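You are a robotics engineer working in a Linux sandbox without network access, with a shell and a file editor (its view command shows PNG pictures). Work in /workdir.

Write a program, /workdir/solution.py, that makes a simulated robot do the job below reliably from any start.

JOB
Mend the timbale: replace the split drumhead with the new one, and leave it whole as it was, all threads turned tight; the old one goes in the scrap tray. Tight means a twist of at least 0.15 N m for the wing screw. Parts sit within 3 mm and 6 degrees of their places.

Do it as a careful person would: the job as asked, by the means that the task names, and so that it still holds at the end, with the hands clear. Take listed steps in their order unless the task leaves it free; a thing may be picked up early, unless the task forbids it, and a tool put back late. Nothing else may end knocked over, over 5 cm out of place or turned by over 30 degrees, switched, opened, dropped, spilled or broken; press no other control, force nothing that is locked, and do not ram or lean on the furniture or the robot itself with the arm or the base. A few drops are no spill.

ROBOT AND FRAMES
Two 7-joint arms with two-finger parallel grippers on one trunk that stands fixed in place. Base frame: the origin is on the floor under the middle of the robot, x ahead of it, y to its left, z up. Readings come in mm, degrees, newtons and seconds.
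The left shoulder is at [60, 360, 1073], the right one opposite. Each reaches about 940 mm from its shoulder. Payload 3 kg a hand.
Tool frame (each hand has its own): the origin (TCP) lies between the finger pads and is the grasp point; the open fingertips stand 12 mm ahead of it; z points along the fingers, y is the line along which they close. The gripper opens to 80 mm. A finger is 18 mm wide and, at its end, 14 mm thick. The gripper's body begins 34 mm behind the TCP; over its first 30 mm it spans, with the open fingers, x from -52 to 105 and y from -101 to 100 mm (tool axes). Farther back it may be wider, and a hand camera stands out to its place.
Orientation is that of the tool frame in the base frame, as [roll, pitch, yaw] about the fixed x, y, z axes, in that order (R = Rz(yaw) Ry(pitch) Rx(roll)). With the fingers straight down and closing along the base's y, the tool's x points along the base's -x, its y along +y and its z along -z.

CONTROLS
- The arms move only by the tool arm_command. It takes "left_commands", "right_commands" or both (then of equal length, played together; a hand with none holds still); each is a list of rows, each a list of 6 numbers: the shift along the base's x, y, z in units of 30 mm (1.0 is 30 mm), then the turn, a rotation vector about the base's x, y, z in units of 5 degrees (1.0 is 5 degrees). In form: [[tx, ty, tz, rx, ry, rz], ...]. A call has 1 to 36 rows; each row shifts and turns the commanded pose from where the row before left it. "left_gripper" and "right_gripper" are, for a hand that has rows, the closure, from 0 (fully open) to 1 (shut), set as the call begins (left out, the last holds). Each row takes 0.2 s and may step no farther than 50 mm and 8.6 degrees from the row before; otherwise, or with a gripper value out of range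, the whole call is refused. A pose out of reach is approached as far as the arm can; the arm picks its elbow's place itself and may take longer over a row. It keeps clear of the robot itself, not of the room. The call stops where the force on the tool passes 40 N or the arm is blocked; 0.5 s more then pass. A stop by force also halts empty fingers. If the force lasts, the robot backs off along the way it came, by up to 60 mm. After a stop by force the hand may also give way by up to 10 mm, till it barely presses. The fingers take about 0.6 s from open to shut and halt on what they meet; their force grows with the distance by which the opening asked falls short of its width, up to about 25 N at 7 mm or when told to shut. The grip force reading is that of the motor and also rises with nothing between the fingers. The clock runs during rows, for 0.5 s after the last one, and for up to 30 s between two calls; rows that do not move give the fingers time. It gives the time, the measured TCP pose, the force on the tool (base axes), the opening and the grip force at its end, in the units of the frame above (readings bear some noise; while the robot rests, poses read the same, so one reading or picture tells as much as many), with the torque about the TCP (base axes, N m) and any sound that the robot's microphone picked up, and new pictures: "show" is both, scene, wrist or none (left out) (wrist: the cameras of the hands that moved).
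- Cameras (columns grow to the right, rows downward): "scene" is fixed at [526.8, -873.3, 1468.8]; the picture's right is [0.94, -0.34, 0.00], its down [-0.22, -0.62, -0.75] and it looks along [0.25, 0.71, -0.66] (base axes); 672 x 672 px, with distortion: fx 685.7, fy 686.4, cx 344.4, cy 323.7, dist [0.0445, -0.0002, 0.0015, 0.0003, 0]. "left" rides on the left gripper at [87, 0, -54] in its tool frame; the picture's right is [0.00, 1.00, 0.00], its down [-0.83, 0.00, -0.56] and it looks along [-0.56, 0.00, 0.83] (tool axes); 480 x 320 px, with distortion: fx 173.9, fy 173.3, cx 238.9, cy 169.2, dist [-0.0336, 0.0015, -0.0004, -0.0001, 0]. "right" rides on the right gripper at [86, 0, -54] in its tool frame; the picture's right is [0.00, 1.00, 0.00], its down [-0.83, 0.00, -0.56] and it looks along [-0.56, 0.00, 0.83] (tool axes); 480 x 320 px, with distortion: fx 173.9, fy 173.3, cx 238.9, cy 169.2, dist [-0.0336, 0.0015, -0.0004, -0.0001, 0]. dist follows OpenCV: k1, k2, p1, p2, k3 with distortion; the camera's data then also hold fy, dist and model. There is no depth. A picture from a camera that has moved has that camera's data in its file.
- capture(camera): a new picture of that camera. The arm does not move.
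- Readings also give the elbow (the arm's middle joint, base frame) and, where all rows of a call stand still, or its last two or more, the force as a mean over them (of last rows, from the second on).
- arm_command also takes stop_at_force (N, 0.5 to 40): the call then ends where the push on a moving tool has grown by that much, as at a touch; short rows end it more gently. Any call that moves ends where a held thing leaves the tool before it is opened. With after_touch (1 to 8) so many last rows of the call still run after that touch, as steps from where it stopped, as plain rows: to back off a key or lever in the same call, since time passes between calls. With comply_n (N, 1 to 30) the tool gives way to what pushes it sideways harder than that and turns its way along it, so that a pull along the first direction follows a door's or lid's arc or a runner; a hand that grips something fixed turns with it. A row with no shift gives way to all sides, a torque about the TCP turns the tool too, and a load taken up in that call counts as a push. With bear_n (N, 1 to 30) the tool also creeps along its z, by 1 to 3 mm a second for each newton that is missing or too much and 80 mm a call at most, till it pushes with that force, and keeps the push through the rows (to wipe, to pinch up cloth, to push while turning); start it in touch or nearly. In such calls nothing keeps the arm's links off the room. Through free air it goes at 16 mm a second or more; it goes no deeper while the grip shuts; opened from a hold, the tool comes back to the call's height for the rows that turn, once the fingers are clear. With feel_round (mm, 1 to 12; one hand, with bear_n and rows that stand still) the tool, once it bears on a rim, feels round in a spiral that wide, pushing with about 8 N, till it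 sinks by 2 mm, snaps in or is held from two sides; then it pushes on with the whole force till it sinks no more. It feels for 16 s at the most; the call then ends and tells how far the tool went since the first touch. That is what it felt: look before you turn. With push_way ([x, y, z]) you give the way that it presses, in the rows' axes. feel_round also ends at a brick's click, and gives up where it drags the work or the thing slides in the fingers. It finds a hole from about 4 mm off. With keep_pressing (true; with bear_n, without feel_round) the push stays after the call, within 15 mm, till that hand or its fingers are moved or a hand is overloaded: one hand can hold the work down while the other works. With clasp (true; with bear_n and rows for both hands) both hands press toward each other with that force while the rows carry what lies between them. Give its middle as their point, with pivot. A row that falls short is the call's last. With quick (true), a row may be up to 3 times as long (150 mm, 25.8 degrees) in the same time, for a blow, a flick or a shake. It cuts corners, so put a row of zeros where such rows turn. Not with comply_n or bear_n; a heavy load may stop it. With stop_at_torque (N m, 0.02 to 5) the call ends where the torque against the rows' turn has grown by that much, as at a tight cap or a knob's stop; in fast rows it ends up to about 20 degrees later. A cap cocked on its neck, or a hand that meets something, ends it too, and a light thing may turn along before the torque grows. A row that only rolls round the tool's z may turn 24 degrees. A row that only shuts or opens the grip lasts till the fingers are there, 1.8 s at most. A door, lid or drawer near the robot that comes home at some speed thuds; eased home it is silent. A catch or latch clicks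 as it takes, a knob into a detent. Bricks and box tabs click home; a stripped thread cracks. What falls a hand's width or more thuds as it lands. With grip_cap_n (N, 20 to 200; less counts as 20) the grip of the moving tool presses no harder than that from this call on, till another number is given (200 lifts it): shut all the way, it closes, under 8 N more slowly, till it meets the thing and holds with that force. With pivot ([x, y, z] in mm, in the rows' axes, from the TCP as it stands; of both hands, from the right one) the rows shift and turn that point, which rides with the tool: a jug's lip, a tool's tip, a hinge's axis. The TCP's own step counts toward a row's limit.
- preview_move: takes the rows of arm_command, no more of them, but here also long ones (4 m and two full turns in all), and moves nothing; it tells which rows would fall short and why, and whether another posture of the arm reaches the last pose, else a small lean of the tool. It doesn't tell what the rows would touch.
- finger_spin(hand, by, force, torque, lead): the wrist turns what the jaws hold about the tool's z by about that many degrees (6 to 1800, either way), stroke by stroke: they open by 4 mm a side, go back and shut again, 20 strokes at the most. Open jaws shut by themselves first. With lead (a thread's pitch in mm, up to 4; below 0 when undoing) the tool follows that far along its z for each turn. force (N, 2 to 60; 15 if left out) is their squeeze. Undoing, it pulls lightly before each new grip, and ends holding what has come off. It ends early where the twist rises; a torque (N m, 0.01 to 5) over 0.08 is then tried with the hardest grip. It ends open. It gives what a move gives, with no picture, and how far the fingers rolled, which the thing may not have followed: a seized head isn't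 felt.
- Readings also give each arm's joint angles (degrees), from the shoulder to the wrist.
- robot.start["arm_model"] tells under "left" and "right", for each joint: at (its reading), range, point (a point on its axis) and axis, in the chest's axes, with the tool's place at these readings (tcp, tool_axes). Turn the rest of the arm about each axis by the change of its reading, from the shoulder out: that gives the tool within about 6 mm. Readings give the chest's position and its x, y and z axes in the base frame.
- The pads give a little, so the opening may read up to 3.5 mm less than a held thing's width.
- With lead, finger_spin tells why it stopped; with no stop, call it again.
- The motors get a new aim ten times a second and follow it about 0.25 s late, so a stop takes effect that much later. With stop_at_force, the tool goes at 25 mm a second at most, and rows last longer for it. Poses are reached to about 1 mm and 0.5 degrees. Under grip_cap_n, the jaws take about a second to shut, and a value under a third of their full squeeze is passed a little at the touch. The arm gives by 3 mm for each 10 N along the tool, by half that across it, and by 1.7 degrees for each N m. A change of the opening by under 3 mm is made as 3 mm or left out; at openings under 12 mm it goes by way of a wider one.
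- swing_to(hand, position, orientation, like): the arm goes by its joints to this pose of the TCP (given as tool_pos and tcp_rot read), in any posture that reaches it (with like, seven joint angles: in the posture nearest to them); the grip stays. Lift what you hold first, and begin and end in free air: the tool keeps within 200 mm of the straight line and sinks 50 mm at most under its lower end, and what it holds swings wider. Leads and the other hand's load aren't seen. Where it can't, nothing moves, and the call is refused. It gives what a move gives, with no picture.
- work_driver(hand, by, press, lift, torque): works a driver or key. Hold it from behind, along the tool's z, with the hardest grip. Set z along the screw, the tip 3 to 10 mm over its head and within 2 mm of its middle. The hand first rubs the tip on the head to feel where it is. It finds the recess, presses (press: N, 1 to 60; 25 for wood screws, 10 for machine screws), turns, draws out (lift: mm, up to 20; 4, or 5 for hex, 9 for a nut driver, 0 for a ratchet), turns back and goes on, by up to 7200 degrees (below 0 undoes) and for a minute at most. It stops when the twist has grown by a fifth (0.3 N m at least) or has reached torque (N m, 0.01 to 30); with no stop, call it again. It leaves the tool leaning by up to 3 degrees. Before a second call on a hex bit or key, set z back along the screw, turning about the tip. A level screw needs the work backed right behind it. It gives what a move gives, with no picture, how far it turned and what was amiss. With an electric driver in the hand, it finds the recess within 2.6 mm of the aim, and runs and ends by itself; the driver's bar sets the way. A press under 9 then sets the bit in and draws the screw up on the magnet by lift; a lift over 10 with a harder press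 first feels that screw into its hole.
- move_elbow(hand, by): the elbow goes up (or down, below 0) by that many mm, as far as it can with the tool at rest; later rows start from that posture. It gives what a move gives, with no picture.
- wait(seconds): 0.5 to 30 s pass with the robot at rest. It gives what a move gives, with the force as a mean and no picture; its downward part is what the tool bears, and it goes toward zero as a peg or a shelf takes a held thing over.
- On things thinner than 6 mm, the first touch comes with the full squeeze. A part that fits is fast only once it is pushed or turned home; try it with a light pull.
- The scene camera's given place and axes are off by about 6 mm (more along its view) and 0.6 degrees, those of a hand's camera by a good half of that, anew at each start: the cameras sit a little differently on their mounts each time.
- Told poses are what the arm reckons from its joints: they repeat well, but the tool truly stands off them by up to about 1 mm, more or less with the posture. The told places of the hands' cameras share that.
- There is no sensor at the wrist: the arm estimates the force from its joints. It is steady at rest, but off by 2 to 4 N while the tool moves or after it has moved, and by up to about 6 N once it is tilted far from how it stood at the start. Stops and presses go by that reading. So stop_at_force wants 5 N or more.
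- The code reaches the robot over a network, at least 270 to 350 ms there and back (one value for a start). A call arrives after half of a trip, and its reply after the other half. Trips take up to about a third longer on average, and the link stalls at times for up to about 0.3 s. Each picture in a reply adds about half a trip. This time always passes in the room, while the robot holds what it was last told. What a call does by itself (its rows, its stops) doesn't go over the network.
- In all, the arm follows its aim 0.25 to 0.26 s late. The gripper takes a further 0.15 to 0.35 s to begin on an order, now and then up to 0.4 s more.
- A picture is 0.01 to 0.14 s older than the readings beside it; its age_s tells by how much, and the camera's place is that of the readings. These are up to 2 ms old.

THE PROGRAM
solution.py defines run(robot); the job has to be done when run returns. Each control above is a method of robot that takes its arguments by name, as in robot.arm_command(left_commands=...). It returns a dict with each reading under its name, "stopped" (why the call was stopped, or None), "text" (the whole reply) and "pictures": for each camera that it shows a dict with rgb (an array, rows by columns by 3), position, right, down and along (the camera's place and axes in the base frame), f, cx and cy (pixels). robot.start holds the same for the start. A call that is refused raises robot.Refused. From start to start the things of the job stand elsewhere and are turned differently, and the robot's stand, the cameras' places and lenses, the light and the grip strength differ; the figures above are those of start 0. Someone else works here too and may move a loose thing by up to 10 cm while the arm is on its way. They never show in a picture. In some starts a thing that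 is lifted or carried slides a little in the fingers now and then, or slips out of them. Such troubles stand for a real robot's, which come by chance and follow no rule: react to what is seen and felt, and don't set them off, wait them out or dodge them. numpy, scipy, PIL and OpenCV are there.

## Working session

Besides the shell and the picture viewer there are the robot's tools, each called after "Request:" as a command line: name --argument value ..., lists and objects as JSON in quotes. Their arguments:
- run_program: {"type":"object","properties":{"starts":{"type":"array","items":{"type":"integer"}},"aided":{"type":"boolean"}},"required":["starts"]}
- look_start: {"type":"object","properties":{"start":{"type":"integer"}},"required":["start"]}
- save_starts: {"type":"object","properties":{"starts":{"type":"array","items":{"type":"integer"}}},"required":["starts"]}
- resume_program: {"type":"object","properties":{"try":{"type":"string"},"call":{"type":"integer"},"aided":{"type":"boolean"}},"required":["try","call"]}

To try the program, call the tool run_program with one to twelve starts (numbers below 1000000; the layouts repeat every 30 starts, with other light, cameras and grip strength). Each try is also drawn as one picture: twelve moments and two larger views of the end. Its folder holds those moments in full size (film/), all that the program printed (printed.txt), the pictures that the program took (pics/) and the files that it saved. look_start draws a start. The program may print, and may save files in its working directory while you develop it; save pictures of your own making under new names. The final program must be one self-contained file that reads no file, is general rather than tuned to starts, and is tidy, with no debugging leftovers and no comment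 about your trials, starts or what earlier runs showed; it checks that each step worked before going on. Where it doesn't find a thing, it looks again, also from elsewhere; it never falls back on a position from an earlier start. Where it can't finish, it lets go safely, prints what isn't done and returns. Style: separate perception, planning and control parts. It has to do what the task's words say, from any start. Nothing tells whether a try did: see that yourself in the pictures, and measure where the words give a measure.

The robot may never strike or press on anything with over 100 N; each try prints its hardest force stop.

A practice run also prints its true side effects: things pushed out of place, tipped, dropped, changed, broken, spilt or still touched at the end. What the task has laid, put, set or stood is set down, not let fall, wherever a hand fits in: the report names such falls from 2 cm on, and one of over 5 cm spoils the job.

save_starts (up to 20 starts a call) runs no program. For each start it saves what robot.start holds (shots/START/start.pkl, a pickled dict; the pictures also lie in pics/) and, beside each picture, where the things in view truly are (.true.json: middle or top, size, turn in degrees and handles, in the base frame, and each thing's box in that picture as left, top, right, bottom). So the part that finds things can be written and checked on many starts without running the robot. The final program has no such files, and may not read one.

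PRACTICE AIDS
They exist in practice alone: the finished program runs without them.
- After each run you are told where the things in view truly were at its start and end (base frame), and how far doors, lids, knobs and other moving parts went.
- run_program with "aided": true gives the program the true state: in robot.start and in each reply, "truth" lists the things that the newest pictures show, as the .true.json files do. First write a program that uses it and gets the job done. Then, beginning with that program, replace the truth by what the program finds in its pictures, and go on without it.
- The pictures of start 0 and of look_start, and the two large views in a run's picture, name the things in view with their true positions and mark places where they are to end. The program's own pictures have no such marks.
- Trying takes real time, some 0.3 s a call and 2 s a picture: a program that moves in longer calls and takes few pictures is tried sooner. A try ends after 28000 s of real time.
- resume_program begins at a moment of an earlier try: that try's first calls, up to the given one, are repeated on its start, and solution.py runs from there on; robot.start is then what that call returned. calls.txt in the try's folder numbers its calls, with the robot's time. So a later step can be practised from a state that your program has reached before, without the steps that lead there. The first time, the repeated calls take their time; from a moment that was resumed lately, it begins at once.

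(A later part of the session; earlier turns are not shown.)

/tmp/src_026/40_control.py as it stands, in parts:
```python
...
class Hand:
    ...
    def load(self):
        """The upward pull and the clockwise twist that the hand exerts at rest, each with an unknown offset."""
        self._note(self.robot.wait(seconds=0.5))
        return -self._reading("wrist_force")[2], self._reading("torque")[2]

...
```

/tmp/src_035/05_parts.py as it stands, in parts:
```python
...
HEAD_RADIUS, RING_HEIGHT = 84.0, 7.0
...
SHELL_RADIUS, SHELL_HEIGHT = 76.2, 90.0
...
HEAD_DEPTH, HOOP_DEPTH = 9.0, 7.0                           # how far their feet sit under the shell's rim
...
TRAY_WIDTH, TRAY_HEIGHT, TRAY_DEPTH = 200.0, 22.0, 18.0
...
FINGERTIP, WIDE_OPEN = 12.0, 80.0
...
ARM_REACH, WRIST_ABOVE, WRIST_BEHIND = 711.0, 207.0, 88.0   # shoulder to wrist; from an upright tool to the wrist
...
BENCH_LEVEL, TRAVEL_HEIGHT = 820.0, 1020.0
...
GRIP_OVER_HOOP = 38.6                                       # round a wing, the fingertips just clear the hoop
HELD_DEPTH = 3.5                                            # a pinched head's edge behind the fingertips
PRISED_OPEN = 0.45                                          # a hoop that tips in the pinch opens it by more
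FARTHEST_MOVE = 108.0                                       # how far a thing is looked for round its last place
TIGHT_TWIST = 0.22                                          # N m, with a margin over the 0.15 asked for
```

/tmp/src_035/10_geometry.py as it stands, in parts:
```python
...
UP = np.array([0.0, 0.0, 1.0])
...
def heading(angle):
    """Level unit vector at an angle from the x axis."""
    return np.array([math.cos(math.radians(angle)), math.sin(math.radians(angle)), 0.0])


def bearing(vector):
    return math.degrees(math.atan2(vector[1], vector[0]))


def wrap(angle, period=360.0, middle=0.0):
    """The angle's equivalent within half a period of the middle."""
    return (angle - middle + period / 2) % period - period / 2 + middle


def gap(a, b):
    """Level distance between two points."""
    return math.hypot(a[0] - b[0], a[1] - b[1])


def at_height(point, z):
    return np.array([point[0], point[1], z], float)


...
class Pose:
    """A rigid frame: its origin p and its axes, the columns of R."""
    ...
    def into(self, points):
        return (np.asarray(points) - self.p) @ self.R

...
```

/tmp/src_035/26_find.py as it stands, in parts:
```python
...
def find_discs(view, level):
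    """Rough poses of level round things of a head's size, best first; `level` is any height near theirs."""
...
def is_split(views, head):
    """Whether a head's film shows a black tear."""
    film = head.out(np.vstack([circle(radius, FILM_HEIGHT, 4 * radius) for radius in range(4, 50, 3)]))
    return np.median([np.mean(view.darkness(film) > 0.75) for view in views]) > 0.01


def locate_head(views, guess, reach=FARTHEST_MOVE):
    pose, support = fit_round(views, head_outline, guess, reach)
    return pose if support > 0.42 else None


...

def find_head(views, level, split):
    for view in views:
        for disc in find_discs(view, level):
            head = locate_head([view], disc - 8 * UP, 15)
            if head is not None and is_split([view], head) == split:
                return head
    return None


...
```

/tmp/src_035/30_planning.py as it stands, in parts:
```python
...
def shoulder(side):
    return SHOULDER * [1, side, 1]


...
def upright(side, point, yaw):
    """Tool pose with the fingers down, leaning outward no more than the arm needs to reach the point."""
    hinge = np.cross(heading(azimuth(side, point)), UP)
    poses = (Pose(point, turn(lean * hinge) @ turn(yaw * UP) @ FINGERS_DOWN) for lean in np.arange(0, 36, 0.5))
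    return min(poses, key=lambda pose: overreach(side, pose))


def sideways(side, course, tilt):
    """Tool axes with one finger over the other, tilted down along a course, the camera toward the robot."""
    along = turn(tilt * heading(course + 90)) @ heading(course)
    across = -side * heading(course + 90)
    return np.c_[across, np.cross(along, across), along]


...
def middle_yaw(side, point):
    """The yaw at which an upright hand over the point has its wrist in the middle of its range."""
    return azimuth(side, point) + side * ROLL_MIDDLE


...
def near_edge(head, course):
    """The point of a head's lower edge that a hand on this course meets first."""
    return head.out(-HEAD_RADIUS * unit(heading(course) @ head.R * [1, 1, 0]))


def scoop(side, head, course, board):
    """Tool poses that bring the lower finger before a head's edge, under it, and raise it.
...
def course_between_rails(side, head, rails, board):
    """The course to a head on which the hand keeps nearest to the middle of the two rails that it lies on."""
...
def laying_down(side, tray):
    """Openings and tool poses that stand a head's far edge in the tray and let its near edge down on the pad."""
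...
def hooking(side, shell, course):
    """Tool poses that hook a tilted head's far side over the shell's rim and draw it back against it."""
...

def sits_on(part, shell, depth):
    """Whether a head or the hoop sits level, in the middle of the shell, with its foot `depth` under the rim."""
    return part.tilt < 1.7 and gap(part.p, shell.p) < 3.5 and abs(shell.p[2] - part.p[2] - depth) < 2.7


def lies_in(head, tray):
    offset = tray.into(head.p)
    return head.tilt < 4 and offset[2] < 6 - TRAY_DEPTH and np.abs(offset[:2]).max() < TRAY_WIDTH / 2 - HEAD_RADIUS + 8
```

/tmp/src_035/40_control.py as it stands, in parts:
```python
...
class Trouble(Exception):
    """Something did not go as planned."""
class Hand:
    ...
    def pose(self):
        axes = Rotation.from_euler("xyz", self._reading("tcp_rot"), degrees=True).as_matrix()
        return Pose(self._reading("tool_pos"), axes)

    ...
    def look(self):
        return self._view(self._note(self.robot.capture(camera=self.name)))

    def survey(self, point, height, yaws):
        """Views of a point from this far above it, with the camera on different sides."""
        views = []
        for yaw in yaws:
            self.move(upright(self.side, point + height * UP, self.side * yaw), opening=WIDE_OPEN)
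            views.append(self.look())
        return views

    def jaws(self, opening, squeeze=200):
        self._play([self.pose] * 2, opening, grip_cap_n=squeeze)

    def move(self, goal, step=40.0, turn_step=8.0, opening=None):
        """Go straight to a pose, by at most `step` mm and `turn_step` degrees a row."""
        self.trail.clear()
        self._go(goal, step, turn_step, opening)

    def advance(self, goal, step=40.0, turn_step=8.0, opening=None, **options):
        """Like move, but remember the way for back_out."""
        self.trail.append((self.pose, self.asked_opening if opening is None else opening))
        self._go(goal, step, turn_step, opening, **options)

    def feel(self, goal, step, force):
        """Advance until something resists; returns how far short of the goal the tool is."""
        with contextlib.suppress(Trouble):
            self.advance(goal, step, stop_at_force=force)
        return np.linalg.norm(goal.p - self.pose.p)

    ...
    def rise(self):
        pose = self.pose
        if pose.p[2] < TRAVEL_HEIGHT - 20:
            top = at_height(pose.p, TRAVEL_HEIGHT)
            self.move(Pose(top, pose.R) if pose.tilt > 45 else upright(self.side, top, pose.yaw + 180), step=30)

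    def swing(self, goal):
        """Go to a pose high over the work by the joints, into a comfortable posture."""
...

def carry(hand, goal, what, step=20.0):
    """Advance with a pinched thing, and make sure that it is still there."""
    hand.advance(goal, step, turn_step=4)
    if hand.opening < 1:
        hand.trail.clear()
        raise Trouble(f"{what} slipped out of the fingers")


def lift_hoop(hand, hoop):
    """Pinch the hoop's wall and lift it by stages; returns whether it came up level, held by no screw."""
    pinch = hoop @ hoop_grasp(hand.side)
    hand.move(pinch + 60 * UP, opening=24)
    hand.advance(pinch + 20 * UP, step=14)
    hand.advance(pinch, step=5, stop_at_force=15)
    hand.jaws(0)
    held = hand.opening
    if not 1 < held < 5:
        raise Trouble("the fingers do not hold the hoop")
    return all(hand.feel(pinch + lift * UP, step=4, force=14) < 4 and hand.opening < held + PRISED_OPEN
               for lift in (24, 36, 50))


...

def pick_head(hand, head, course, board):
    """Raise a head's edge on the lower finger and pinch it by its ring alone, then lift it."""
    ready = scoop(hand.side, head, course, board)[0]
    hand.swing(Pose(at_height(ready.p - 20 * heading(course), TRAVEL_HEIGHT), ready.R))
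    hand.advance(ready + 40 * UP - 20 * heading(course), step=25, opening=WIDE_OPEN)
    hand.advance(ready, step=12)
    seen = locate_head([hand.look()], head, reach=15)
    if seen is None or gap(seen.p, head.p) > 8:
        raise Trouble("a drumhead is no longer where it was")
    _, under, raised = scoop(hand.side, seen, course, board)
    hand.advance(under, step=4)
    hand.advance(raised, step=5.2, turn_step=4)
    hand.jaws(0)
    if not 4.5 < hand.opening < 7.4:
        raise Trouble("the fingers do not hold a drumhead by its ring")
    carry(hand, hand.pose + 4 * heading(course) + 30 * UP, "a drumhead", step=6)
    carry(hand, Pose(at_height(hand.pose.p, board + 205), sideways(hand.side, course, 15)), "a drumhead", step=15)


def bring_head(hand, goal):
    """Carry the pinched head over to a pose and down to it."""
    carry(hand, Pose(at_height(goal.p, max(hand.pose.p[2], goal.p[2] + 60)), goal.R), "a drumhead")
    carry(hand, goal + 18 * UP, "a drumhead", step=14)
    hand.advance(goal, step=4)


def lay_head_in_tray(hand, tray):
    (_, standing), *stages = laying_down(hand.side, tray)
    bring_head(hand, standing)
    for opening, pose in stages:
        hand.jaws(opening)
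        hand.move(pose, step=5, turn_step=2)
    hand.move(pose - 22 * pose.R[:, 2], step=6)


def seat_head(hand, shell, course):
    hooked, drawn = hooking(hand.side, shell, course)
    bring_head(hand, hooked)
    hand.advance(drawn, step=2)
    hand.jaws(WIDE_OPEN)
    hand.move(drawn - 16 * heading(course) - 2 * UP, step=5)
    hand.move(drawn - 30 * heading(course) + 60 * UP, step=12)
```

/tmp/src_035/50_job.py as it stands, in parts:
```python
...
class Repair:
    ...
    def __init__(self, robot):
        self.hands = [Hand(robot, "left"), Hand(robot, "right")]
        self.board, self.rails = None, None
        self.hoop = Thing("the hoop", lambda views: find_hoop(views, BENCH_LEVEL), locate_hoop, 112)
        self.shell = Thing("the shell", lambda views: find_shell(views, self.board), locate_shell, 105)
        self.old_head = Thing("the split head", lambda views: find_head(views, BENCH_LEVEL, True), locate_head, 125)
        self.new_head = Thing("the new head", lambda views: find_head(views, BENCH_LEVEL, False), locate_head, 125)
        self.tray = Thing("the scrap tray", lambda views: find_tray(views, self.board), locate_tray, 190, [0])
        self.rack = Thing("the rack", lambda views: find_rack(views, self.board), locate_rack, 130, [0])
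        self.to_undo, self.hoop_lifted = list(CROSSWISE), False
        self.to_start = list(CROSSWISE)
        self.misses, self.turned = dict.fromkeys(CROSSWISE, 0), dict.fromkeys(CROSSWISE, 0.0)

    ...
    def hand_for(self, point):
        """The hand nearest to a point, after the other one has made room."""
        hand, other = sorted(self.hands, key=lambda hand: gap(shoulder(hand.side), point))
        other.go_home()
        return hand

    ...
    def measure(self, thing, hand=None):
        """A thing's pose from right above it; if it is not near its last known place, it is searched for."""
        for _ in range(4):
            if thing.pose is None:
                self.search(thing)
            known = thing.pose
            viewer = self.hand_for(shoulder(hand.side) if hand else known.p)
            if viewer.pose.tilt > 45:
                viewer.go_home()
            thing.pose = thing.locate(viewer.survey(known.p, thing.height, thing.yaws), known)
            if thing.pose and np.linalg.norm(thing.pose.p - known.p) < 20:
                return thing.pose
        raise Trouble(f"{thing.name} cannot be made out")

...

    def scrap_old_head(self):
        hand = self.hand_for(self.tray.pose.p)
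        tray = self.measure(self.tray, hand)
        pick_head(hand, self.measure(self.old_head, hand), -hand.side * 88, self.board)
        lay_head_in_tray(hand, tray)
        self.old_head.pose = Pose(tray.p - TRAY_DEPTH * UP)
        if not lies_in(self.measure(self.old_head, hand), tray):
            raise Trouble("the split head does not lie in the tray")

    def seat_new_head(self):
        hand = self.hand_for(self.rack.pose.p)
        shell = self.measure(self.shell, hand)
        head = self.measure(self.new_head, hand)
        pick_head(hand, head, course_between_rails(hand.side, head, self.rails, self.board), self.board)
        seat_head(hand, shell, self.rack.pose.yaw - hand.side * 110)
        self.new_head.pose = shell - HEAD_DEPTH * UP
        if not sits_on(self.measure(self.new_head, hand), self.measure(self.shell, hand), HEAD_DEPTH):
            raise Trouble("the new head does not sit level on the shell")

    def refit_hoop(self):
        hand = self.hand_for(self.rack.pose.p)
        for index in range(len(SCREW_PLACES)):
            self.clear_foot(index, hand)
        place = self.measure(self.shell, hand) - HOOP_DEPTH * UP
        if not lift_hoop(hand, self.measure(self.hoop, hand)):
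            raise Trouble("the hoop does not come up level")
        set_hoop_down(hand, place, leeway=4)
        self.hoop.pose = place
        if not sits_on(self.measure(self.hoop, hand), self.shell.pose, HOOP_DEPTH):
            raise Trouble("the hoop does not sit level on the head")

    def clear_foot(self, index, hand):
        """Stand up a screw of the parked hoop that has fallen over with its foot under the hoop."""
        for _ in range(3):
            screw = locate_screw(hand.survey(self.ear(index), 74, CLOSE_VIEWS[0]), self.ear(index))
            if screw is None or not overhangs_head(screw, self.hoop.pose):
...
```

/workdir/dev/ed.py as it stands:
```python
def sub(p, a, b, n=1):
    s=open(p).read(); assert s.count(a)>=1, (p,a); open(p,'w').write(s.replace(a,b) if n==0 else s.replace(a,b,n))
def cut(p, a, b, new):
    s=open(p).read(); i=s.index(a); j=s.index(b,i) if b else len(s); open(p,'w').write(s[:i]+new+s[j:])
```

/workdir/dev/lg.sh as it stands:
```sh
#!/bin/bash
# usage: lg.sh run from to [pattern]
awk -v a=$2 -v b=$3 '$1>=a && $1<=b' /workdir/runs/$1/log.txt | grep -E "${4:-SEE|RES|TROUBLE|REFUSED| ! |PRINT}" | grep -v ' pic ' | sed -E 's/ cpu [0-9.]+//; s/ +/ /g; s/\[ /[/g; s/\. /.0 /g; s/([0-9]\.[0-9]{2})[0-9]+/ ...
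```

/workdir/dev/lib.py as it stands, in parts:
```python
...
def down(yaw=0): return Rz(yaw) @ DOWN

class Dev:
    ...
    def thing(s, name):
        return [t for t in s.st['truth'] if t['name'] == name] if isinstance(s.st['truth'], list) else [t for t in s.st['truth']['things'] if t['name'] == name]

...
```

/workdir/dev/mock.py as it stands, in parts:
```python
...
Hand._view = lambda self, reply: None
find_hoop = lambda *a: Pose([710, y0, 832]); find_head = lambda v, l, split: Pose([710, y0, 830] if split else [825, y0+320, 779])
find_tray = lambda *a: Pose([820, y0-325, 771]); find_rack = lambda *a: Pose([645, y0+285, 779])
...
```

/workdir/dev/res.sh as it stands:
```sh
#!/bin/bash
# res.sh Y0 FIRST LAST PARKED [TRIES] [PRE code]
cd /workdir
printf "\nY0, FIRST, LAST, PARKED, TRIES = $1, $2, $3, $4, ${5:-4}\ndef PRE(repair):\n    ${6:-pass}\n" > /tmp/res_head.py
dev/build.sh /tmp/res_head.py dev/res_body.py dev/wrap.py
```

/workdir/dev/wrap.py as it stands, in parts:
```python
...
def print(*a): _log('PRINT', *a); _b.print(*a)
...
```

```bash
cd /workdir; grep -n "slipped\|left the tool" runs/021_start28/log.txt runs/028_start26/log.txt runs/021_start27/log.txt | cut -c1-300; n=$(grep -m1 "slipped\|left the tool" runs/021_start28/log.txt | awk '{print $1}'); W=220 dev/lg.sh 021_start28 $((n-8)) $((n+14)) .; ls runs/021_start28 | head -5; python3 - <<'E'
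import json
for t in json.load(open('/workdir/shots/3/pics/000_scene.true.json')).get('things', []) if isinstance(json.load(open('/workdir/shots/3/pics/000_scene.true.json')), dict) else json.load(open('/workdir/shots/3/pics/000_scene.true.json')): print(t)
E
```

```text
runs/021_start28/log.txt:311: 280   728.7 ! seat_new_head>pick_head>carry>advance l [809.0, 360.7, 859.4] [-107.9, -0.1, -168.3] o 0.0 F [1.6, -1.9, -1.2] Tz 0.14 q [-22  62  13  69  64  75 -37] stopped in row 6 (left hand): the held thing left the tool; the commanded pose is now the  DR [0.9 0.4 5.
runs/028_start26/log.txt:50:  45   648.4 ! park_hoop>undo_screws>undo>spin>_roll>roll l [782.5, 43.0, 870.2] [-180.0, -0.1, 166.1] o 7.8 F [0.6, 1.9, 1.6] Tz -0.14 q [19 61  9 52 -9 67 13] stopped in row 9 (left hand): the held thing left the tool; the commanded pose is now the  DR [-782.5  -43.  -8
runs/028_start26/log.txt:138: 121   845.9 ! park_hoop>undo_screws>undo>spin>_roll>roll r [813.8, -172.5, 870.4] [179.9, 0.1, -104.5] o 9.2 F [-5.3, 0.3, 0.3] Tz -0.02 q [ -1  60  26  60 -24  66 -52] stopped in row 9 (right hand): the held thing left the tool; the commanded pose is now the DR [ 4.8 -
runs/028_start26/log.txt:247: 214  1084.1 ! park_hoop>undo_screws>undo>spin>_roll>roll r [791.3, -37.0, 871.8] [-179.5, 0.1, -115.8] o 9.0 F [-1.1, -0.7, -0.4] Tz -0.18 q [ 17  66  16  45 -15  70 -36] stopped in row 9 (right hand): the held thing left the tool; the commanded pose is now the DR [ 7.3
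runs/021_start27/log.txt:246: 222   603.8 ! park_hoop>move_hoop>advance l [722.6, 49.6, 879.7] [-179.6, 0.4, 171.1] o 0.0 F [1.1, -1.0, -1.2] Tz -0.06 q [18 45 10 80 -8 55 20] stopped in row 7 (left hand): the held thing left the tool; the commanded pose is now the  DR [0.3 0.8 0.1]
 272 714.9 .0 seat_new_head>pick_head>swing l [802.4,393.3,1020.1] [-123.2,0.1,-168.1] o 79.9 F [1.6,-3.9,-0.7] Tz 0.16 q [-18 42 4 74 56 77 -23] DR [-0.4 -0.5 -0.1]
 273 717.1 .0 seat_new_head>pick_head>advance l [801.7,392.4,852.2] [-122.7,0.0,-168.3] o 79.9 F [1.5,-2.0,0.9] Tz 0.07 q [-18 56 6 72 57 70 -33] DR [-0.2 -0.1 -0.1]
 274 718.8 .0 seat_new_head>pick_head>advance l [805.3,373.1,811.6] [-122.8,-0.1,-168.3] o 79.9 F [1.4,-1.4,1.0] Tz 0.22 q [-17 61 7 70 58 67 -35] DR [0.6 0.1 0.4]
 275 718.8 SEE locate_head [825.1 288.7 779.1] yaw 0.0 tilt 0.6 err [0.1 -1.3 0.4] dyaw 0.0 | true [825.0 290.0 778.6] tilt 0 top 790.0
 276 721.7 .0 seat_new_head>pick_head>advance l [812.3,352.8,811.1] [-123.3,0.1,-168.2] o 79.9 F [1.2,-0.2,-0.1] Tz 0.19 q [-15 61 7 70 58 65 -34] DR [0.1 -0.3 0.4]
 277 723.0 .0 seat_new_head>pick_head>advance l [812.2,352.1,816.6] [-123.3,0.1,-168.2] o 79.9 F [1.5,-1.5,-1.7] Tz 0.12 q [-15 61 7 70 58 65 -33] DR [-0.2 0.0 0.3]
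 278 725.1 .0 seat_new_head>pick_head>advance l [809.0,365.0,834.6] [-107.8,0.0,-168.3] o 79.9 F [1.2,-2.2,-0.3] Tz 0.25 q [-22 65 13 66 64 75 -38] DR [0.0 0.0 -0.]
 279 726.9 .0 seat_new_head>pick_head>jaws l [808.9,365.0,834.2] [-107.8,-0.1,-168.3] o 6.1 F [1.3,-2.2,0.2] Tz 0.25 q [-22 65 13 66 64 75 -38] DR [0.1 0.0 0.4]
 280 728.7 ! pick_head>carry>advance l [809.0,360.7,859.4] [-107.9,-0.1,-168.3] o 0.0 F [1.6,-1.9,-1.2] Tz 0.14 q [-22 62 13 69 64 75 -37] stopped in row 6 (left hand): the held thing left the tool; the commanded pose is
 280 728.7 TROUBLE the left hand met something in its way seat_new_head>pick_head>carry>advance>_check_arrival>_trouble
 281 731.0 .0 back_out l [809.7,365.4,833.7] [-107.8,-0.1,-168.3] o 0.0 F [0.3,-2.1,0.6] Tz 0.42 q [-22 65 13 66 63 75 -37] DR [0.1 -0.0 5.7]
 282 732.9 .0 back_out>jaws l [809.7,365.2,833.7] [-107.8,-0.1,-168.3] o 79.9 F [0.4,-1.9,0.6] Tz 0.42 q [-22 65 13 66 64 75 -37] DR [0.1 0.2 5.7]
 283 734.9 .0 back_out l [812.0,351.7,817.8] [-123.3,0.4,-168.2] o 79.9 F [1.0,-0.5,0.7] Tz 0.18 q [-16 60 8 70 58 65 -34] DR [0.3 0.6 4.5]
 284 736.2 .0 back_out l [811.9,353.2,810.4] [-123.4,-0.1,-168.3] o 79.9 F [0.6,-1.2,0.4] Tz 0.16 q [-16 62 8 69 57 65 -33] DR [0.7 0.2 5.2]
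 285 738.3 .0 back_out l [804.8,373.0,811.3] [-122.9,-0.3,-168.3] o 79.9 F [1.7,-2.4,-0.1] Tz 0.14 q [-17 61 8 70 57 67 -34] DR [1.2 0.3 5.5]
 286 741.1 .0 back_out l [802.0,391.5,852.5] [-122.8,0.1,-168.2] o 79.9 F [1.8,-2.6,-2.3] Tz 0.05 q [-19 56 7 73 56 69 -33] DR [0.9 1.2 5.2]
 287 744.4 .0 back_out l [801.7,393.6,1020.1] [-122.8,0.1,-168.3] o 79.9 F [0.8,-1.4,-1.8] Tz 0.16 q [-20 42 8 74 54 76 -22] DR [1.6 0.9 5.2]
 288 747.5 .0 measure>go_home>swing l [450.1,419.7,1050.2] [179.9,0.0,-180.0] o 79.9 F [0.2,-0.9,1.1] Tz -0.09 q [-8 -26 0 148 0 58 -9] DR [-0.1 0.3 -0.2]
 289 751.2 .0 measure>survey>move l [709.2,-32.0,945.9] [179.9,-0.2,-180.0] o 79.9 F [-0.3,0.2,0.6] Tz -0.01 q [21 48 15 67 -12 68 37] DR [-0.1 0.0 -1.3]
 291 755.0 .0 measure>survey>move l [709.3,-32.4,943.6] [-179.9,0.3,91.8] o 79.9 F [-1.0,-0.5,0.6] Tz 0.08 q [13 50 28 67 -23 68 -47] DR [-0.1 0.2 -0.1]
 293 758.7 .0 measure>survey>move l [708.9,-31.9,944.4] [-179.8,-0.2,5.0] o 79.9 F [0.3,-0.3,-0.3] Tz 0.06 q [6 54 42 66 -35 72 -129] DR [0.2 -0.2 0.3]
 294 758.7 SEE locate_shell [709.2 -32.3 839.8] yaw -0.4 tilt 0.0 err [-0.8 -2.3 0.8] dyaw 0.6 | true [710.0 -30.0 839.] tilt 0 top 839.0
calls.txt
film
film.png
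log.txt
pics
{'name': 'new drumhead', 'centre': [825.0, 290.0, 784.0], 'size': [168.0, 168.0, 11.0], 'yaw': -90.0, 'tilt': 0, 'foot_top_z': [779.0, 790.0], 'box': [314, 156, 400, 221]}
{'name': 'drum hoop', 'centre': [710.0, -30.0, 843.0], 'size': [176.0, 176.0, 22.0], 'yaw': -90.0, 'tilt': 0, 'foot_top_z': [832.0, 854.0], 'box': [274, 266, 385, 362]}
{'name': 'wing screw', 'centre': [780.0, -100.0, 834.0], 'size': [30.0, 12.0, 75.0], 'yaw': -90.0, 'tilt': 0, 'foot_top_z': [797.0, 872.0], 'box': [375, 323, 384, 355]}
{'name': 'wing screw', 'centre': [780.0, 40.0, 834.0], 'size': [30.0, 12.0, 75.0], 'yaw': -90.0, 'tilt': 0, 'foot_top_z': [797.0, 872.0], 'box': [357, 253, 366, 275]}
{'name': 'wing screw', 'centre': [640.0, 40.0, 835.0], 'size': [30.0, 12.0, 75.0], 'yaw': -90.0, 'tilt': 0, 'foot_top_z': [797.0, 872.0], 'box': [274, 266, 282, 293]}
{'name': 'wing screw', 'centre': [640.0, -100.0, 835.0], 'size': [30.0, 12.0, 75.0], 'yaw': -90.0, 'tilt': 0, 'foot_top_z': [797.0, 872.0]}
{'name': 'split drumhead', 'centre': [710.0, -30.0, 836.0], 'size': [168.0, 168.0, 11.0], 'yaw': -90.0, 'tilt': 0, 'foot_top_z': [830.0, 841.0], 'box': [279, 274, 377, 352]}
{'name': 'scrap tray', 'top': [820.0, -355.0, 753.0], 'size': [192.0, 192.0], 'yaw': -90.0}
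{'name': 'timbale shell', 'centre': [710.0, -30.0, 794.0], 'size': [153.0, 153.0, 90.0], 'yaw': -90.0, 'tilt': 0, 'foot_top_z': [749.0, 839.0], 'box': [276, 294, 383, 381]}
{'name': 'scrap tray', 'centre': [820.0, -355.0, 760.0], 'size': [200.0, 200.0, 22.0], 'yaw': -90.0, 'tilt': 0, 'foot_top_z': [749.0, 771.0], 'box': [362, 436, 533, 603]}
{'name': 'drum board', 'centre': [760.0, -30.0, 759.0], 'size': [880.0, 340.0, 39.0], 'yaw': -90.0, 'tilt': 0, 'foot_top_z': [740.0, 779.0], 'box': [234, 153, 542, 639]}
{'name': 'orange synth lead', 'centre': [736.0, -615.0, 742.0], 'corners': [[677.0, -633.0, 742.0], [815.0, -636.0, 745.0], [815.0, -594.0, 745.0], [673.0, -599.0, 742.0]], 'top_z': 745.0}
{'name': 'orange synth plug', 'centre': [838.0, -594.0, 745.0], 'size': [10.0, 10.0, 51.0], 'yaw': -46.0, 'tilt': 90, 'foot_top_z': [740.0, 750.0]}
```

View /workdir/start0/pics/000_scene.png

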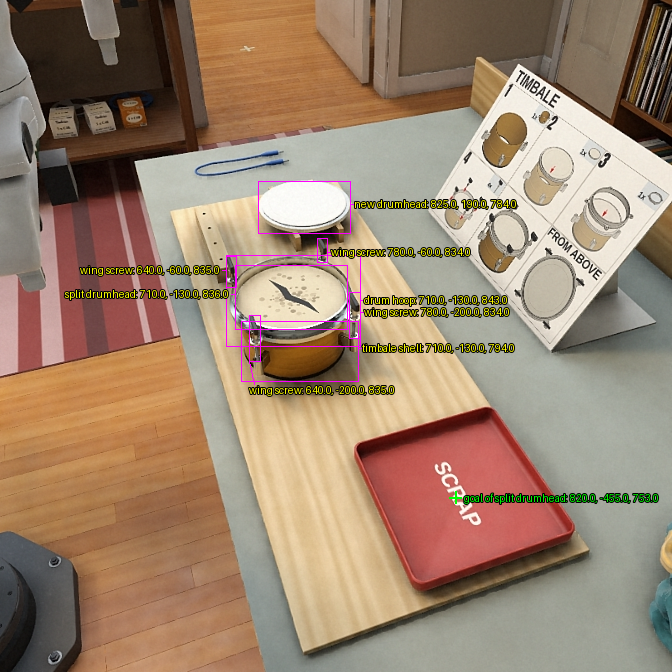

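```bash
cd /workdir; cat dev/ed.py; cat > /tmp/e1.py <<'E'
exec(open('/workdir/dev/ed.py').read())
P='/workdir/src/05_parts.py'; F='/workdir/src/26_find.py'; L='/workdir/src/30_planning.py'; C='/workdir/src/40_control.py'; J='/workdir/src/50_job.py'
sub(P, """HELD_DEPTH = 3.5                                            # a pinched head's edge behind the fingertips
""", """HELD_DEPTH = 3.5                                            # a pinched head's edge behind the fingertips
CARRY_TILT = -8.0                                           # its weight then draws it into the pinch
""")
sub(F, """def find_head(views, level, split):
    for view in views:
        for disc in find_discs(view, level):
            head = locate_head([view], disc - 8 * UP, 15)
            if head is not None and is_split([view], head) == split:
                return head
    return None
""", """def on_bench(pose, board):
    \"\"\"Whether a thing could be at this height: not under the board, and not over the drum.\"\"\"
    return -15 < pose.p[2] - board < SHELL_HEIGHT + 35


def find_head(views, board, split):
    for view in views:
        for disc in find_discs(view, board + 70):
            head = locate_head([view], disc - 8 * UP, 15)
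            if head is not None and on_bench(head, board) and is_split([view], head) == split:
                return head
    return None
""")
sub(J, "find_head(views, BENCH_LEVEL, True)", "find_head(views, self.board, True)")
sub(J, "find_head(views, BENCH_LEVEL, False)", "find_head(views, self.board, False)")
sub(J, """            thing.pose = thing.locate(viewer.survey(known.p, thing.height, thing.yaws), known)
            if thing.pose and np.linalg.norm(thing.pose.p - known.p) < 20:
                return thing.pose
""", """            seen = thing.locate(viewer.survey(known.p, thing.height, thing.yaws), known)
            thing.pose = seen if seen and (self.board is None or on_bench(seen, self.board)) else None
            if thing.pose and np.linalg.norm(seen.p - known.p) < 20:
                return seen
""")
cut(J, "    def scrap_old_head(self):", "    def refit_hoop(self):", '''    def scrap_old_head(self):
        hand = self.hand_for(self.tray.pose.p)
        for _ in range(4):
            tray, head = self.measure(self.tray, hand), self.measure(self.old_head, hand)
            if lies_in(head, tray):
                return
            if gap(head.p, tray.p) < TRAY_WIDTH / 2:
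                self.push(self.old_head, tray.p + 2 * UP)
            elif gap(head.p, self.shell.pose.p) > 8 and lies_askew(head, self.measure(self.shell, hand)):
                self.push(self.old_head, self.shell.pose.p - 14 * UP)
            else:
                pick_head(hand, head, -hand.side * 88, self.board)
                lay_head_in_tray(hand, tray)
                self.old_head.pose = Pose(tray.p - TRAY_DEPTH * UP)
        raise Trouble("the split head does not lie in the tray")

    def seat_new_head(self):
        hand = self.hand_for(self.rack.pose.p)
        for _ in range(4):
            shell, head = self.measure(self.shell, hand), self.measure(self.new_head, hand)
            if sits_on(head, shell, HEAD_DEPTH):
                return
            if lies_askew(head, shell):
                self.push(self.new_head, shell.p - 14 * UP)
            else:
                pick_head(hand, head, course_between_rails(hand.side, head, self.rails, self.board), self.board)
                seat_head(hand, shell, self.rack.pose.yaw - hand.side * 110)
                self.new_head.pose = shell - HEAD_DEPTH * UP
        raise Trouble("the new head does not sit level on the shell")

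    def push(self, head, goal):
        push_head(self.hand_for(head.pose.p + HEAD_RADIUS * heading(bearing(head.pose.p - goal))), head.pose, goal)
        head.pose = Pose(at_height(goal, head.pose.p[2]))

''')
sub(L, """def sits_on(part, shell, depth):""", '''def pushing(side, head, goal):
    """Tool poses before and after a push that centres a head over a point, with the fingertips at its height."""
    way = heading(bearing(goal - head.p))
    end = goal - (HEAD_RADIUS + 7) * way + FINGERTIP * UP
    yaw = wrap(bearing(way), 180, middle_yaw(side, end))
    return upright(side, end - (gap(head.p, goal) + 12) * way, yaw), upright(side, end, yaw)


def lies_askew(head, shell):
    """Whether a head lies on the shell's rim, off its middle."""
    return 3.5 < gap(head.p, shell.p) < SHELL_RADIUS and head.p[2] > shell.p[2] - 20


def sits_on(part, shell, depth):''')
cut(C, "def carry(hand, goal, what, step=20.0):", "def lift_hoop(hand, hoop):", '''def carry(hand, goal, what, step=20.0, turn_step=4.0):
    """Advance with a pinched thing, and make sure that it is still there."""
    try:
        hand.advance(goal, step, turn_step)
    finally:
        if hand.opening < 1:
            hand.trail.clear()
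            raise Trouble(f"{what} slipped out of the fingers")


''')
cut(C, "def pick_head(hand, head, course, board):", "def lay_head_in_tray(hand, tray):", '''def pick_head(hand, head, course, board):
    """Raise a head's edge on the lower finger and pinch it by its ring alone, then lift it and lean it back."""
    if near_edge(head, course)[2] < board + 22:
        raise Trouble("a drumhead lies too low for a finger to get under it")
    ready = scoop(hand.side, head, course, board)[0]
    hand.swing(Pose(at_height(ready.p - 20 * heading(course), TRAVEL_HEIGHT), ready.R))
    hand.advance(ready + 40 * UP - 20 * heading(course), step=25, opening=WIDE_OPEN)
    hand.advance(ready, step=5, stop_at_force=15)
    seen = locate_head([hand.look()], head, reach=15)
    if seen is None or gap(seen.p, head.p) > 8:
        raise Trouble("a drumhead is no longer where it was")
    _, under, raised = scoop(hand.side, seen, course, board)
    hand.advance(under, step=4, stop_at_force=15)
    hand.advance(raised, step=5.2, turn_step=4)
    hand.jaws(0)
    if not 4.5 < hand.opening < 7.4:
        raise Trouble("the fingers do not hold a drumhead by its ring")
    lifted = Pose(at_height(raised.p, board + 160), sideways(hand.side, course, CARRY_TILT))
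    carry(hand, lifted, "a drumhead", step=11)
    carry(hand, lifted + 45 * UP, "a drumhead", step=15)


def bring_head(hand, goal):
    """Carry the pinched head over to a pose, and tip it forward only on the last of its way down."""
    over = Pose(goal.p + 55 * UP, sideways(hand.side, bearing(goal.R[:, 2]), CARRY_TILT))
    carry(hand, Pose(at_height(over.p, hand.pose.p[2]), over.R), "a drumhead")
    carry(hand, over, "a drumhead", step=14)
    carry(hand, goal, "a drumhead", step=8, turn_step=5)


def push_head(hand, head, goal):
    before, after = pushing(hand.side, head, goal)
    hand.swing(upright(hand.side, at_height(before.p, TRAVEL_HEIGHT), before.yaw + 180))
    hand.advance(before + 35 * UP, step=25, opening=24)
    hand.advance(before, step=5, stop_at_force=10)
    hand.feel(after, step=3, force=6)
    hand.move(before, step=10)
    hand.rise()


''')
E
python3 /tmp/e1.py; dev/build.sh; sed -i 's/find_head = lambda v, l, split/find_head = lambda v, l, split/' dev/mock.py; python3 dev/mock.py
```

```text
def sub(p, a, b, n=1):
    s=open(p).read(); assert s.count(a)>=1, (p,a); open(p,'w').write(s.replace(a,b) if n==0 else s.replace(a,b,n))
def cut(p, a, b, new):
    s=open(p).read(); i=s.index(a); j=s.index(b,i) if b else len(s); open(p,'w').write(s[:i]+new+s[j:])
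1466 solution.py
The timbale is mended.
593 1341.450000000107
```

```bash
cd /workdir; cat > /tmp/r.py <<'E'
exec(open('/workdir/dev/off.py').read())
for y0 in (-130,-80,-30,20,70):
    board=749
    out=[]
    for side, head, course in ((-1, Pose([710,y0,830]), 88), (1, Pose([825,y0+320,779]), None)):
        course = course or course_between_rails(side, head, Pose(head.p), board)
        raised = scoop(side, head, course, board)[2]
        lifted = Pose(at_height(raised.p, board+160), sideways(side, course, CARRY_TILT))
        goal = laying_down(side, Pose([820,y0-325,771]))[0][1] if side<0 else hooking(side, Pose([710,y0,839]), -110)[0]
        over = Pose(goal.p + 55*UP, sideways(side, bearing(goal.R[:,2]), CARRY_TILT))
        def spare(pose):
            x,y,z = pose.into(shoulder(side)); return round(ARM_REACH-math.hypot(math.hypot(x,y)-WRIST_BEHIND, z+WRIST_ABOVE))
        out.append((round(course), raised.p.round(), spare(raised), spare(lifted), spare(lifted+45*UP), over.p.round(), spare(over), spare(goal)))
    print(y0, *out)
E
python3 /tmp/r.py; grep -n "scrap_old_head" runs/035_start116/log.txt | head -2 | cut -c1-150; grep -n "scrap_old_head" runs/035_start112/log.txt | head -1 | cut -c1-150; grep -n "seat_new_head" runs/021_start28/log.txt | head -1 | cut -c1-150; for s in 035_start112 035_start116 021_start28; do grep -m1 "SEE locate_hoop" runs/$s/log.txt | cut -c1-100; done
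```

```text
-130 (88, array([ 707., -211.,  881.]), 142, 128, 139, array([ 768., -507.,  899.]), 130, 137) (-90, array([825., 264., 834.]), 8, 1, 11, array([738., -53., 925.]), -1, 4)
-80 (88, array([ 707., -161.,  881.]), 144, 131, 142, array([ 768., -457.,  899.]), 149, 153) (-89, array([824., 314., 834.]), 4, -4, 6, array([738.,  -3., 925.]), 10, 17)
-30 (88, array([ 707., -111.,  881.]), 141, 129, 140, array([ 768., -407.,  899.]), 164, 166) (-86, array([820., 364., 834.]), 6, -1, 8, array([738.,  47., 925.]), 19, 26)
20 (88, array([707., -61., 881.]), 134, 123, 134, array([ 768., -357.,  899.]), 174, 174) (-83, array([816., 414., 834.]), 5, -2, 7, array([738.,  97., 925.]), 23, 31)
70 (88, array([707., -11., 881.]), 122, 113, 124, array([ 768., -307.,  899.]), 180, 178) (-79, array([811., 463., 834.]), 6, -1, 8, array([738., 147., 925.]), 24, 33)
230: 218   651.7 . scrap_old_head>hand_for>go_home>swing>rise>move l [649.5, 254.8, 1020.5] [179.9, 0.0, 5.4] o 79.8 F [0.4, -1.4, -1.1] Tz 0.01 q [ -
231: 219   656.2 . scrap_old_head>hand_for>go_home>swing l [450.0, 419.8, 1049.8] [-179.9, 0.2, -180.0] o 79.8 F [1.2, -1.2, 0.1] Tz -0.14 q [ -9 -26 
230: 218   651.9 . scrap_old_head>hand_for>go_home>swing>rise>move l [648.4, 254.1, 1019.5] [179.7, -0.1, 5.2] o 79.6 F [-0.2, 2.3, 0.8] Tz 0.16 q [ -
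289: 261   686.7 . seat_new_head>hand_for>go_home>swing>rise>move r [820.5, -358.8, 1019.8] [179.8, 0.3, -180.0] o 79.9 F [2.6, -0.9, -0.3] Tz 0.16 q 
  13    39.2 SEE locate_hoop [709.9 -29.5 832.4] yaw -0.2 tilt 0.2  cpu 4.4
  13    39.8 SEE locate_hoop [710.  -29.4 832.5] yaw 0.3 tilt 0.6  cpu 3.7
  13    28.6 SEE locate_hoop [710.1 -31.3 832.8] yaw 0.2 tilt 0.3 err [ 0.1 -1.3  0.5] dyaw 0.2 | tr
```

```bash
cd /workdir; python3 - <<'E'
exec(open('/workdir/dev/ed.py').read())
C='/workdir/src/40_control.py'
sub(C, "board + 160), sideways", "board + 175), sideways")
sub(C, 'carry(hand, lifted, "a drumhead", step=11)', 'carry(hand, lifted, "a drumhead", step=13)')
sub(C, 'lifted + 45 * UP', 'lifted + 30 * UP')
E
dev/res.sh -30 3 5 1 6; sed -n 215,221p runs/035_start116/calls.txt | cut -c1-120
```

```text
1559 solution.py
215 643.4 s capture
216 646.7 s arm_command
217 647.1 s capture
218 651.7 s arm_command
219 656.2 s swing_to
220 659.1 s arm_command
221 659.5 s capture
```

Request:
resume_program --try "035_start116" --call 219 --aided true

```text
start 116: the program ran to its end; ended at 878 s after 103 calls; force stops 0; side effects: none; picture: runs/039_start116/film.png
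truly, at the start (base frame, mm): new drumhead middle [825.0, 290.0, 784.0], turned -90.0 degrees; drum hoop middle [710.0, -30.0, 843.0], turned -90.0 degrees; wing screw middle [780.0, -100.0, 834.0], turned -90.0 degrees; wing screw middle [780.0, 40.0, 834.0], turned -90.0 degrees; wing screw middle [640.0, 40.0, 835.0], turned -90.0 degrees; wing screw middle [640.0, -100.0, 835.0], turned -90.0 degrees; split drumhead middle [710.0, -30.0, 836.0], turned -90.0 degrees; scrap tray top [820.0, -355.0, 753.0], turned -90.0 degrees; timbale shell middle [710.0, -30.0, 794.0], turned -90.0 degrees; drum board middle [760.0, -30.0, 759.0], turned -90.0 degrees; scrap tray middle [820.0, -355.0, 760.0], turned -90.0 degrees
truly, at the end (base frame, mm): new drumhead middle [711.0, -32.0, 835.0], turned -114.0 degrees; drum hoop middle [649.0, 254.0, 790.0], turned -90.0 degrees; wing screw middle [718.0, 183.0, 786.0], turned -33.0 degrees; wing screw middle [718.0, 323.0, 786.0], turned 21.0 degrees; wing screw middle [579.0, 323.0, 781.0], turned 12.0 degrees; wing screw middle [580.0, 183.0, 781.0], turned -29.0 degrees; split drumhead middle [829.0, -350.0, 758.0], turned -134.0 degrees; scrap tray top [820.0, -355.0, 753.0], turned -90.0 degrees; blue synth lead middle [736.0, 555.0, 742.0]
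OK
```

```bash
cd /workdir; W=200 dev/lg.sh 039_start116 0 400 'SEE|TROUBLE| ! |pick_head|bring_head|seat_head|lay_head' | sed -E 's/ Tz [-0-9.]+//; s/ DR .*//' | cut -c1-190
```

```text
 12 672.8 SEE locate_hoop [649.3 254.0 779.1] yaw -0.4 tilt 0.3 err [0.3 -0.0 -0.2] dyaw -0.4 | true [649.0 254.0 779.3] tilt 0 top 801.0
 16 686.0 SEE locate_tray [820.7 -357.5 771.0 ] yaw 0.2 tilt 0.0 err [0.7 -2.5 -0.0 ] dyaw 0.2 | true [820.0 -355.0 771.] tilt 0 top 771.0
 22 697.7 SEE locate_head [708.8 -30.1 830.4] yaw -0.0 tilt 1.1 err [-1.2 -0.1 0.8] dyaw 0.0 | true [710.0 -30.0 829.6] tilt 0 top 841.0
 23 702.1 .0 swing>rise>move r [710.4,-30.1,1020.4] [-180.0,0.2,-5.2] o 79.8 F [-1.1,-0.3,-1.9] q [2 41 37 73 -24 73 -136]
 24 705.6 .0 scrap_old_head>pick_head>swing r [704.7,-153.5,1020.0] [105.1,0.1,177.8] o 79.8 F [-0.8,-1.5,-1.9] q [-30 34 40 103 65 62 -35]
 25 707.5 .0 scrap_old_head>pick_head>advance r [703.9,-152.0,907.6] [104.8,0.0,178.2] o 79.8 F [-0.4,-2.4,-1.4] q [-27 47 36 100 63 59 -44]
 26 710.2 .0 scrap_old_head>pick_head>advance r [706.6,-133.8,866.4] [104.8,-0.1,178.2] o 79.8 F [-0.4,-4.0,-0.6] q [-24 52 36 97 63 56 -46]
 27 710.2 SEE locate_head [708.8 -30.3 829.2] yaw -0.0 tilt 0.2 err [-1.2 -0.3 -0.5] dyaw 0.0 | true [710.0 -30.0 829.6] tilt 0 top 841.0
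 28 713.0 .0 scrap_old_head>pick_head>advance r [705.8,-110.6,867.7] [105.3,0.2,177.7] o 79.8 F [0.2,-4.8,-2.1] q [-22 52 36 97 64 53 -46]
 29 714.5 .0 scrap_old_head>pick_head>advance r [706.2,-111.0,880.4] [104.9,-0.1,178.2] o 79.8 F [0.3,-2.5,-3.1] q [-23 51 37 98 64 54 -45]
 30 716.5 .0 scrap_old_head>pick_head>jaws r [706.3,-111.0,880.6] [104.8,0.0,178.2] o 5.9 F [0.4,-2.5,-2.9] q [-23 51 37 98 64 54 -45]
 31 718.6 .0 pick_head>carry>advance r [705.7,-111.4,924.0] [82.2,0.0,178.2] o 5.9 F [0.2,-2.6,-4.7] q [-30 59 43 95 71 68 -51]
 32 720.1 .0 pick_head>carry>advance r [705.8,-111.5,953.5] [81.8,-0.3,177.6] o 5.9 F [0.2,-2.6,-4.3] q [-32 56 45 98 73 68 -50]
 33 724.2 .0 bring_head>carry>advance r [768.3,-410.5,954.0] [82.1,0.1,135.5] o 5.9 F [-2.6,-0.8,-2.3] q [-53 49 42 104 97 60 -64]
 34 725.9 .0 bring_head>carry>advance r [768.2,-410.0,899.3] [82.1,0.2,135.1] o 5.9 F [-2.8,-1.7,-2.0] q [-51 56 39 101 96 61 -68]
 35 728.6 .0 bring_head>carry>advance r [768.3,-410.4,844.4] [119.8,0.0,135.3] o 5.9 F [-1.2,-0.6,-1.1] q [-35 46 29 101 81 32 -45]
 36 730.1 .0 scrap_old_head>lay_head_in_tray>jaws r [768.2,-410.3,844.3] [119.7,-0.1,135.3] o 24.8 F [-1.3,-0.6,-1.3] q [-35 46 29 101 81 32 -45]
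 37 731.2 .0 scrap_old_head>lay_head_in_tray>move r [769.2,-408.8,840.8] [120.2,-0.2,135.3] o 24.8 F [-1.9,-2.1,-0.8] q [-34 46 28 101 81 32 -44]
 38 732.8 .0 scrap_old_head>lay_head_in_tray>jaws r [769.2,-408.9,840.8] [120.2,-0.2,135.3] o 49.8 F [-1.8,-1.8,-0.9] q [-34 46 28 101 81 32 -45]
 39 733.9 .0 scrap_old_head>lay_head_in_tray>move r [771.9,-407.1,841.8] [120.2,-0.2,135.3] o 49.8 F [-1.3,-1.5,-1.8] q [-34 46 28 100 81 32 -44]
 40 735.6 .0 scrap_old_head>lay_head_in_tray>jaws r [772.0,-406.9,842.3] [119.9,-0.1,134.9] o 79.8 F [-1.3,-0.9,-1.6] q [-34 46 29 100 81 32 -45]
 41 736.7 .0 scrap_old_head>lay_head_in_tray>move r [774.7,-403.7,841.0] [120.1,0.4,135.5] o 79.8 F [-1.8,-1.3,-1.5] q [-34 47 29 100 81 32 -45]
 42 737.8 .0 scrap_old_head>lay_head_in_tray>jaws r [774.6,-403.4,841.1] [120.1,0.4,135.4] o 79.8 F [-1.7,-1.2,-1.2] q [-34 47 29 100 81 32 -45]
 43 739.9 .0 scrap_old_head>lay_head_in_tray>move r [774.4,-405.2,813.8] [126.1,0.0,135.2] o 79.8 F [-1.7,-1.1,1.2] q [-30 48 25 98 76 28 -40]
 44 741.6 .0 scrap_old_head>lay_head_in_tray>move r [762.1,-416.0,825.8] [125.9,0.1,135.2] o 79.8 F [0.4,-0.2,-1.6] q [-32 46 26 101 77 29 -40]
 48 749.7 SEE locate_tray [820.5 -357.6 771.0 ] yaw 0.3 tilt 0.0 err [0.5 -2.6 -0.0 ] dyaw 0.3 | true [820.0 -355.0 771.] tilt 0 top 771.0
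 54 759.3 SEE locate_head [828.7 -349.6 753.8] yaw -0.0 tilt 0.8 err [-0.3 0.4 1.1] dyaw 0.0 | true [829.0 -350.0 752.6] tilt 0 top 764.0
 62 781.6 SEE locate_shell [709.8 -30.7 839.0 ] yaw -0.3 tilt 0.0 err [-0.2 0.3 0.0 ] dyaw -0.3 | true [710.0 -31.0 839.] tilt 0 top 839.0
 68 797.4 SEE locate_head [824.8 290.7 778.8] yaw -0.0 tilt 1.1 err [-0.2 0.7 0.2] dyaw 0.0 | true [825.0 290.0 778.6] tilt 0 top 790.0
 69 802.2 .0 swing>rise>move l [825.2,290.1,1019.4] [179.8,0.0,5.4] o 79.8 F [0.1,0.6,-2.6] q [-15 53 39 54 -30 82 -158]
 70 806.5 .0 seat_new_head>pick_head>swing l [817.9,397.4,1020.6] [-123.1,0.0,-176.2] o 79.8 F [-0.7,-2.4,-1.0] q [-25 53 18 56 42 85 -18]
 71 808.9 .0 seat_new_head>pick_head>advance l [817.2,396.9,849.2] [-123.0,0.1,-175.9] o 79.8 F [-0.2,-1.7,0.8] q [-23 67 15 55 43 77 -28]
 72 811.5 .0 seat_new_head>pick_head>advance l [818.5,376.8,809.6] [-123.0,0.1,-175.8] o 79.8 F [0.4,-1.5,0.8] q [-21 71 16 54 43 74 -29]
 73 811.5 SEE locate_head [823.4 289.7 778.9] yaw 0.0 tilt 0.9 err [-1.6 -0.3 0.2] dyaw 0.0 | true [825.0 290.0 778.6] tilt 0 top 790.0
 74 814.4 .0 seat_new_head>pick_head>advance l [819.2,354.7,810.6] [-123.1,0.1,-176.3] o 79.8 F [-0.7,-0.4,-0.4] q [-20 70 16 56 43 72 -29]
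 75 816.3 .0 seat_new_head>pick_head>advance l [818.5,363.8,834.1] [-107.9,-0.3,-176.3] o 79.8 F [-0.5,-1.9,-1.6] q [-25 77 22 48 48 83 -30]
 76 818.2 .0 seat_new_head>pick_head>jaws l [818.3,363.7,833.6] [-107.9,-0.3,-176.3] o 6.1 F [0.4,-1.9,-0.7] q [-25 77 22 48 48 83 -30]
 77 820.5 .0 pick_head>carry>advance l [818.6,364.0,923.3] [-81.9,0.1,-176.3] o 6.1 F [0.6,-2.1,-2.0] q [-30 82 33 43 59 95 -27]
 78 822.0 .0 pick_head>carry>advance l [818.0,364.4,953.7] [-82.0,0.0,-175.8] o 6.1 F [1.2,-1.8,-3.7] q [-32 76 34 50 60 93 -27]
 79 826.3 .0 bring_head>carry>advance l [738.2,46.0,953.5] [-82.3,-0.2,160.1] o 6.1 F [0.4,-0.3,-1.1] q [-12 73 40 59 56 88 -29]
 80 827.8 .0 bring_head>carry>advance l [737.5,46.6,925.5] [-81.7,-0.1,160.1] o 6.1 F [-0.1,-1.6,-0.3] q [-12 77 39 56 55 89 -30]
 81 830.1 .0 bring_head>carry>advance l [737.6,46.5,870.1] [-103.8,0.3,159.6] o 6.1 F [-1.7,-0.7,-0.5] q [-7 71 31 60 46 79 -31]
 82 831.8 .0 seat_new_head>seat_head>advance l [739.6,52.1,870.1] [-103.8,-0.2,160.0] o 6.1 F [-3.6,-4.3,-1.8] q [-7 71 31 60 46 80 -31]
 83 833.5 .0 seat_new_head>seat_head>jaws l [740.6,53.8,870.5] [-103.9,-0.1,160.0] o 80.0 F [-1.0,-2.2,0.0] q [-7 71 30 59 45 80 -31]
 84 835.4 .0 seat_new_head>seat_head>move l [746.5,69.3,868.4] [-104.3,0.2,160.0] o 80.0 F [-0.8,-1.8,0.0] q [-8 72 30 58 45 81 -31]
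 85 837.5 .0 seat_new_head>seat_head>move l [749.5,81.1,929.3] [-104.0,-0.1,160.0] o 80.0 F [-1.3,-0.9,-1.7] q [-10 65 31 61 46 83 -28]
 93 854.0 SEE locate_shell [709.9 -30.6 839.0 ] yaw -0.4 tilt 0.0 err [-0.1 0.4 0.0 ] dyaw -0.4 | true [710.0 -31.0 839.] tilt 0 top 839.0
 99 869.2 SEE locate_head [710.7 -30.7 829.9] yaw -0.3 tilt 1.0 err [-0.3 1.3 0.3] dyaw 0.0 | true [711.0 -32.0 829.6] tilt 0 top 841.0
```

Request:
resume_program --try "035_start112" --call 219 --aided true

```text
start 112: the program ran to its end; ended at 1005 s after 155 calls; force stops 0; side effects: none; picture: runs/040_start112/film.png
truly, at the start (base frame, mm): new drumhead middle [825.0, 290.0, 784.0], turned -90.0 degrees; drum hoop middle [710.0, -30.0, 843.0], turned -90.0 degrees; wing screw middle [780.0, -100.0, 834.0], turned -90.0 degrees; wing screw middle [780.0, 40.0, 834.0], turned -90.0 degrees; wing screw middle [640.0, 40.0, 835.0], turned -90.0 degrees; wing screw middle [640.0, -100.0, 835.0], turned -90.0 degrees; split drumhead middle [710.0, -30.0, 836.0], turned -90.0 degrees; scrap tray top [820.0, -355.0, 753.0], turned -90.0 degrees; timbale shell middle [710.0, -30.0, 794.0], turned -90.0 degrees
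truly, at the end (base frame, mm): new drumhead middle [710.0, -30.0, 835.0], turned -113.0 degrees; drum hoop middle [650.0, 252.0, 790.0], turned -90.0 degrees; wing screw middle [719.0, 181.0, 786.0], turned -31.0 degrees; wing screw middle [719.0, 321.0, 786.0], turned 16.0 degrees; wing screw middle [581.0, 322.0, 781.0], turned 13.0 degrees; wing screw middle [581.0, 182.0, 781.0], turned -24.0 degrees; split drumhead middle [829.0, -356.0, 758.0], turned -136.0 degrees; scrap tray top [821.0, -354.0, 753.0], turned -90.0 degrees; blue synth lead middle [736.0, 555.0, 742.0]
OK
```

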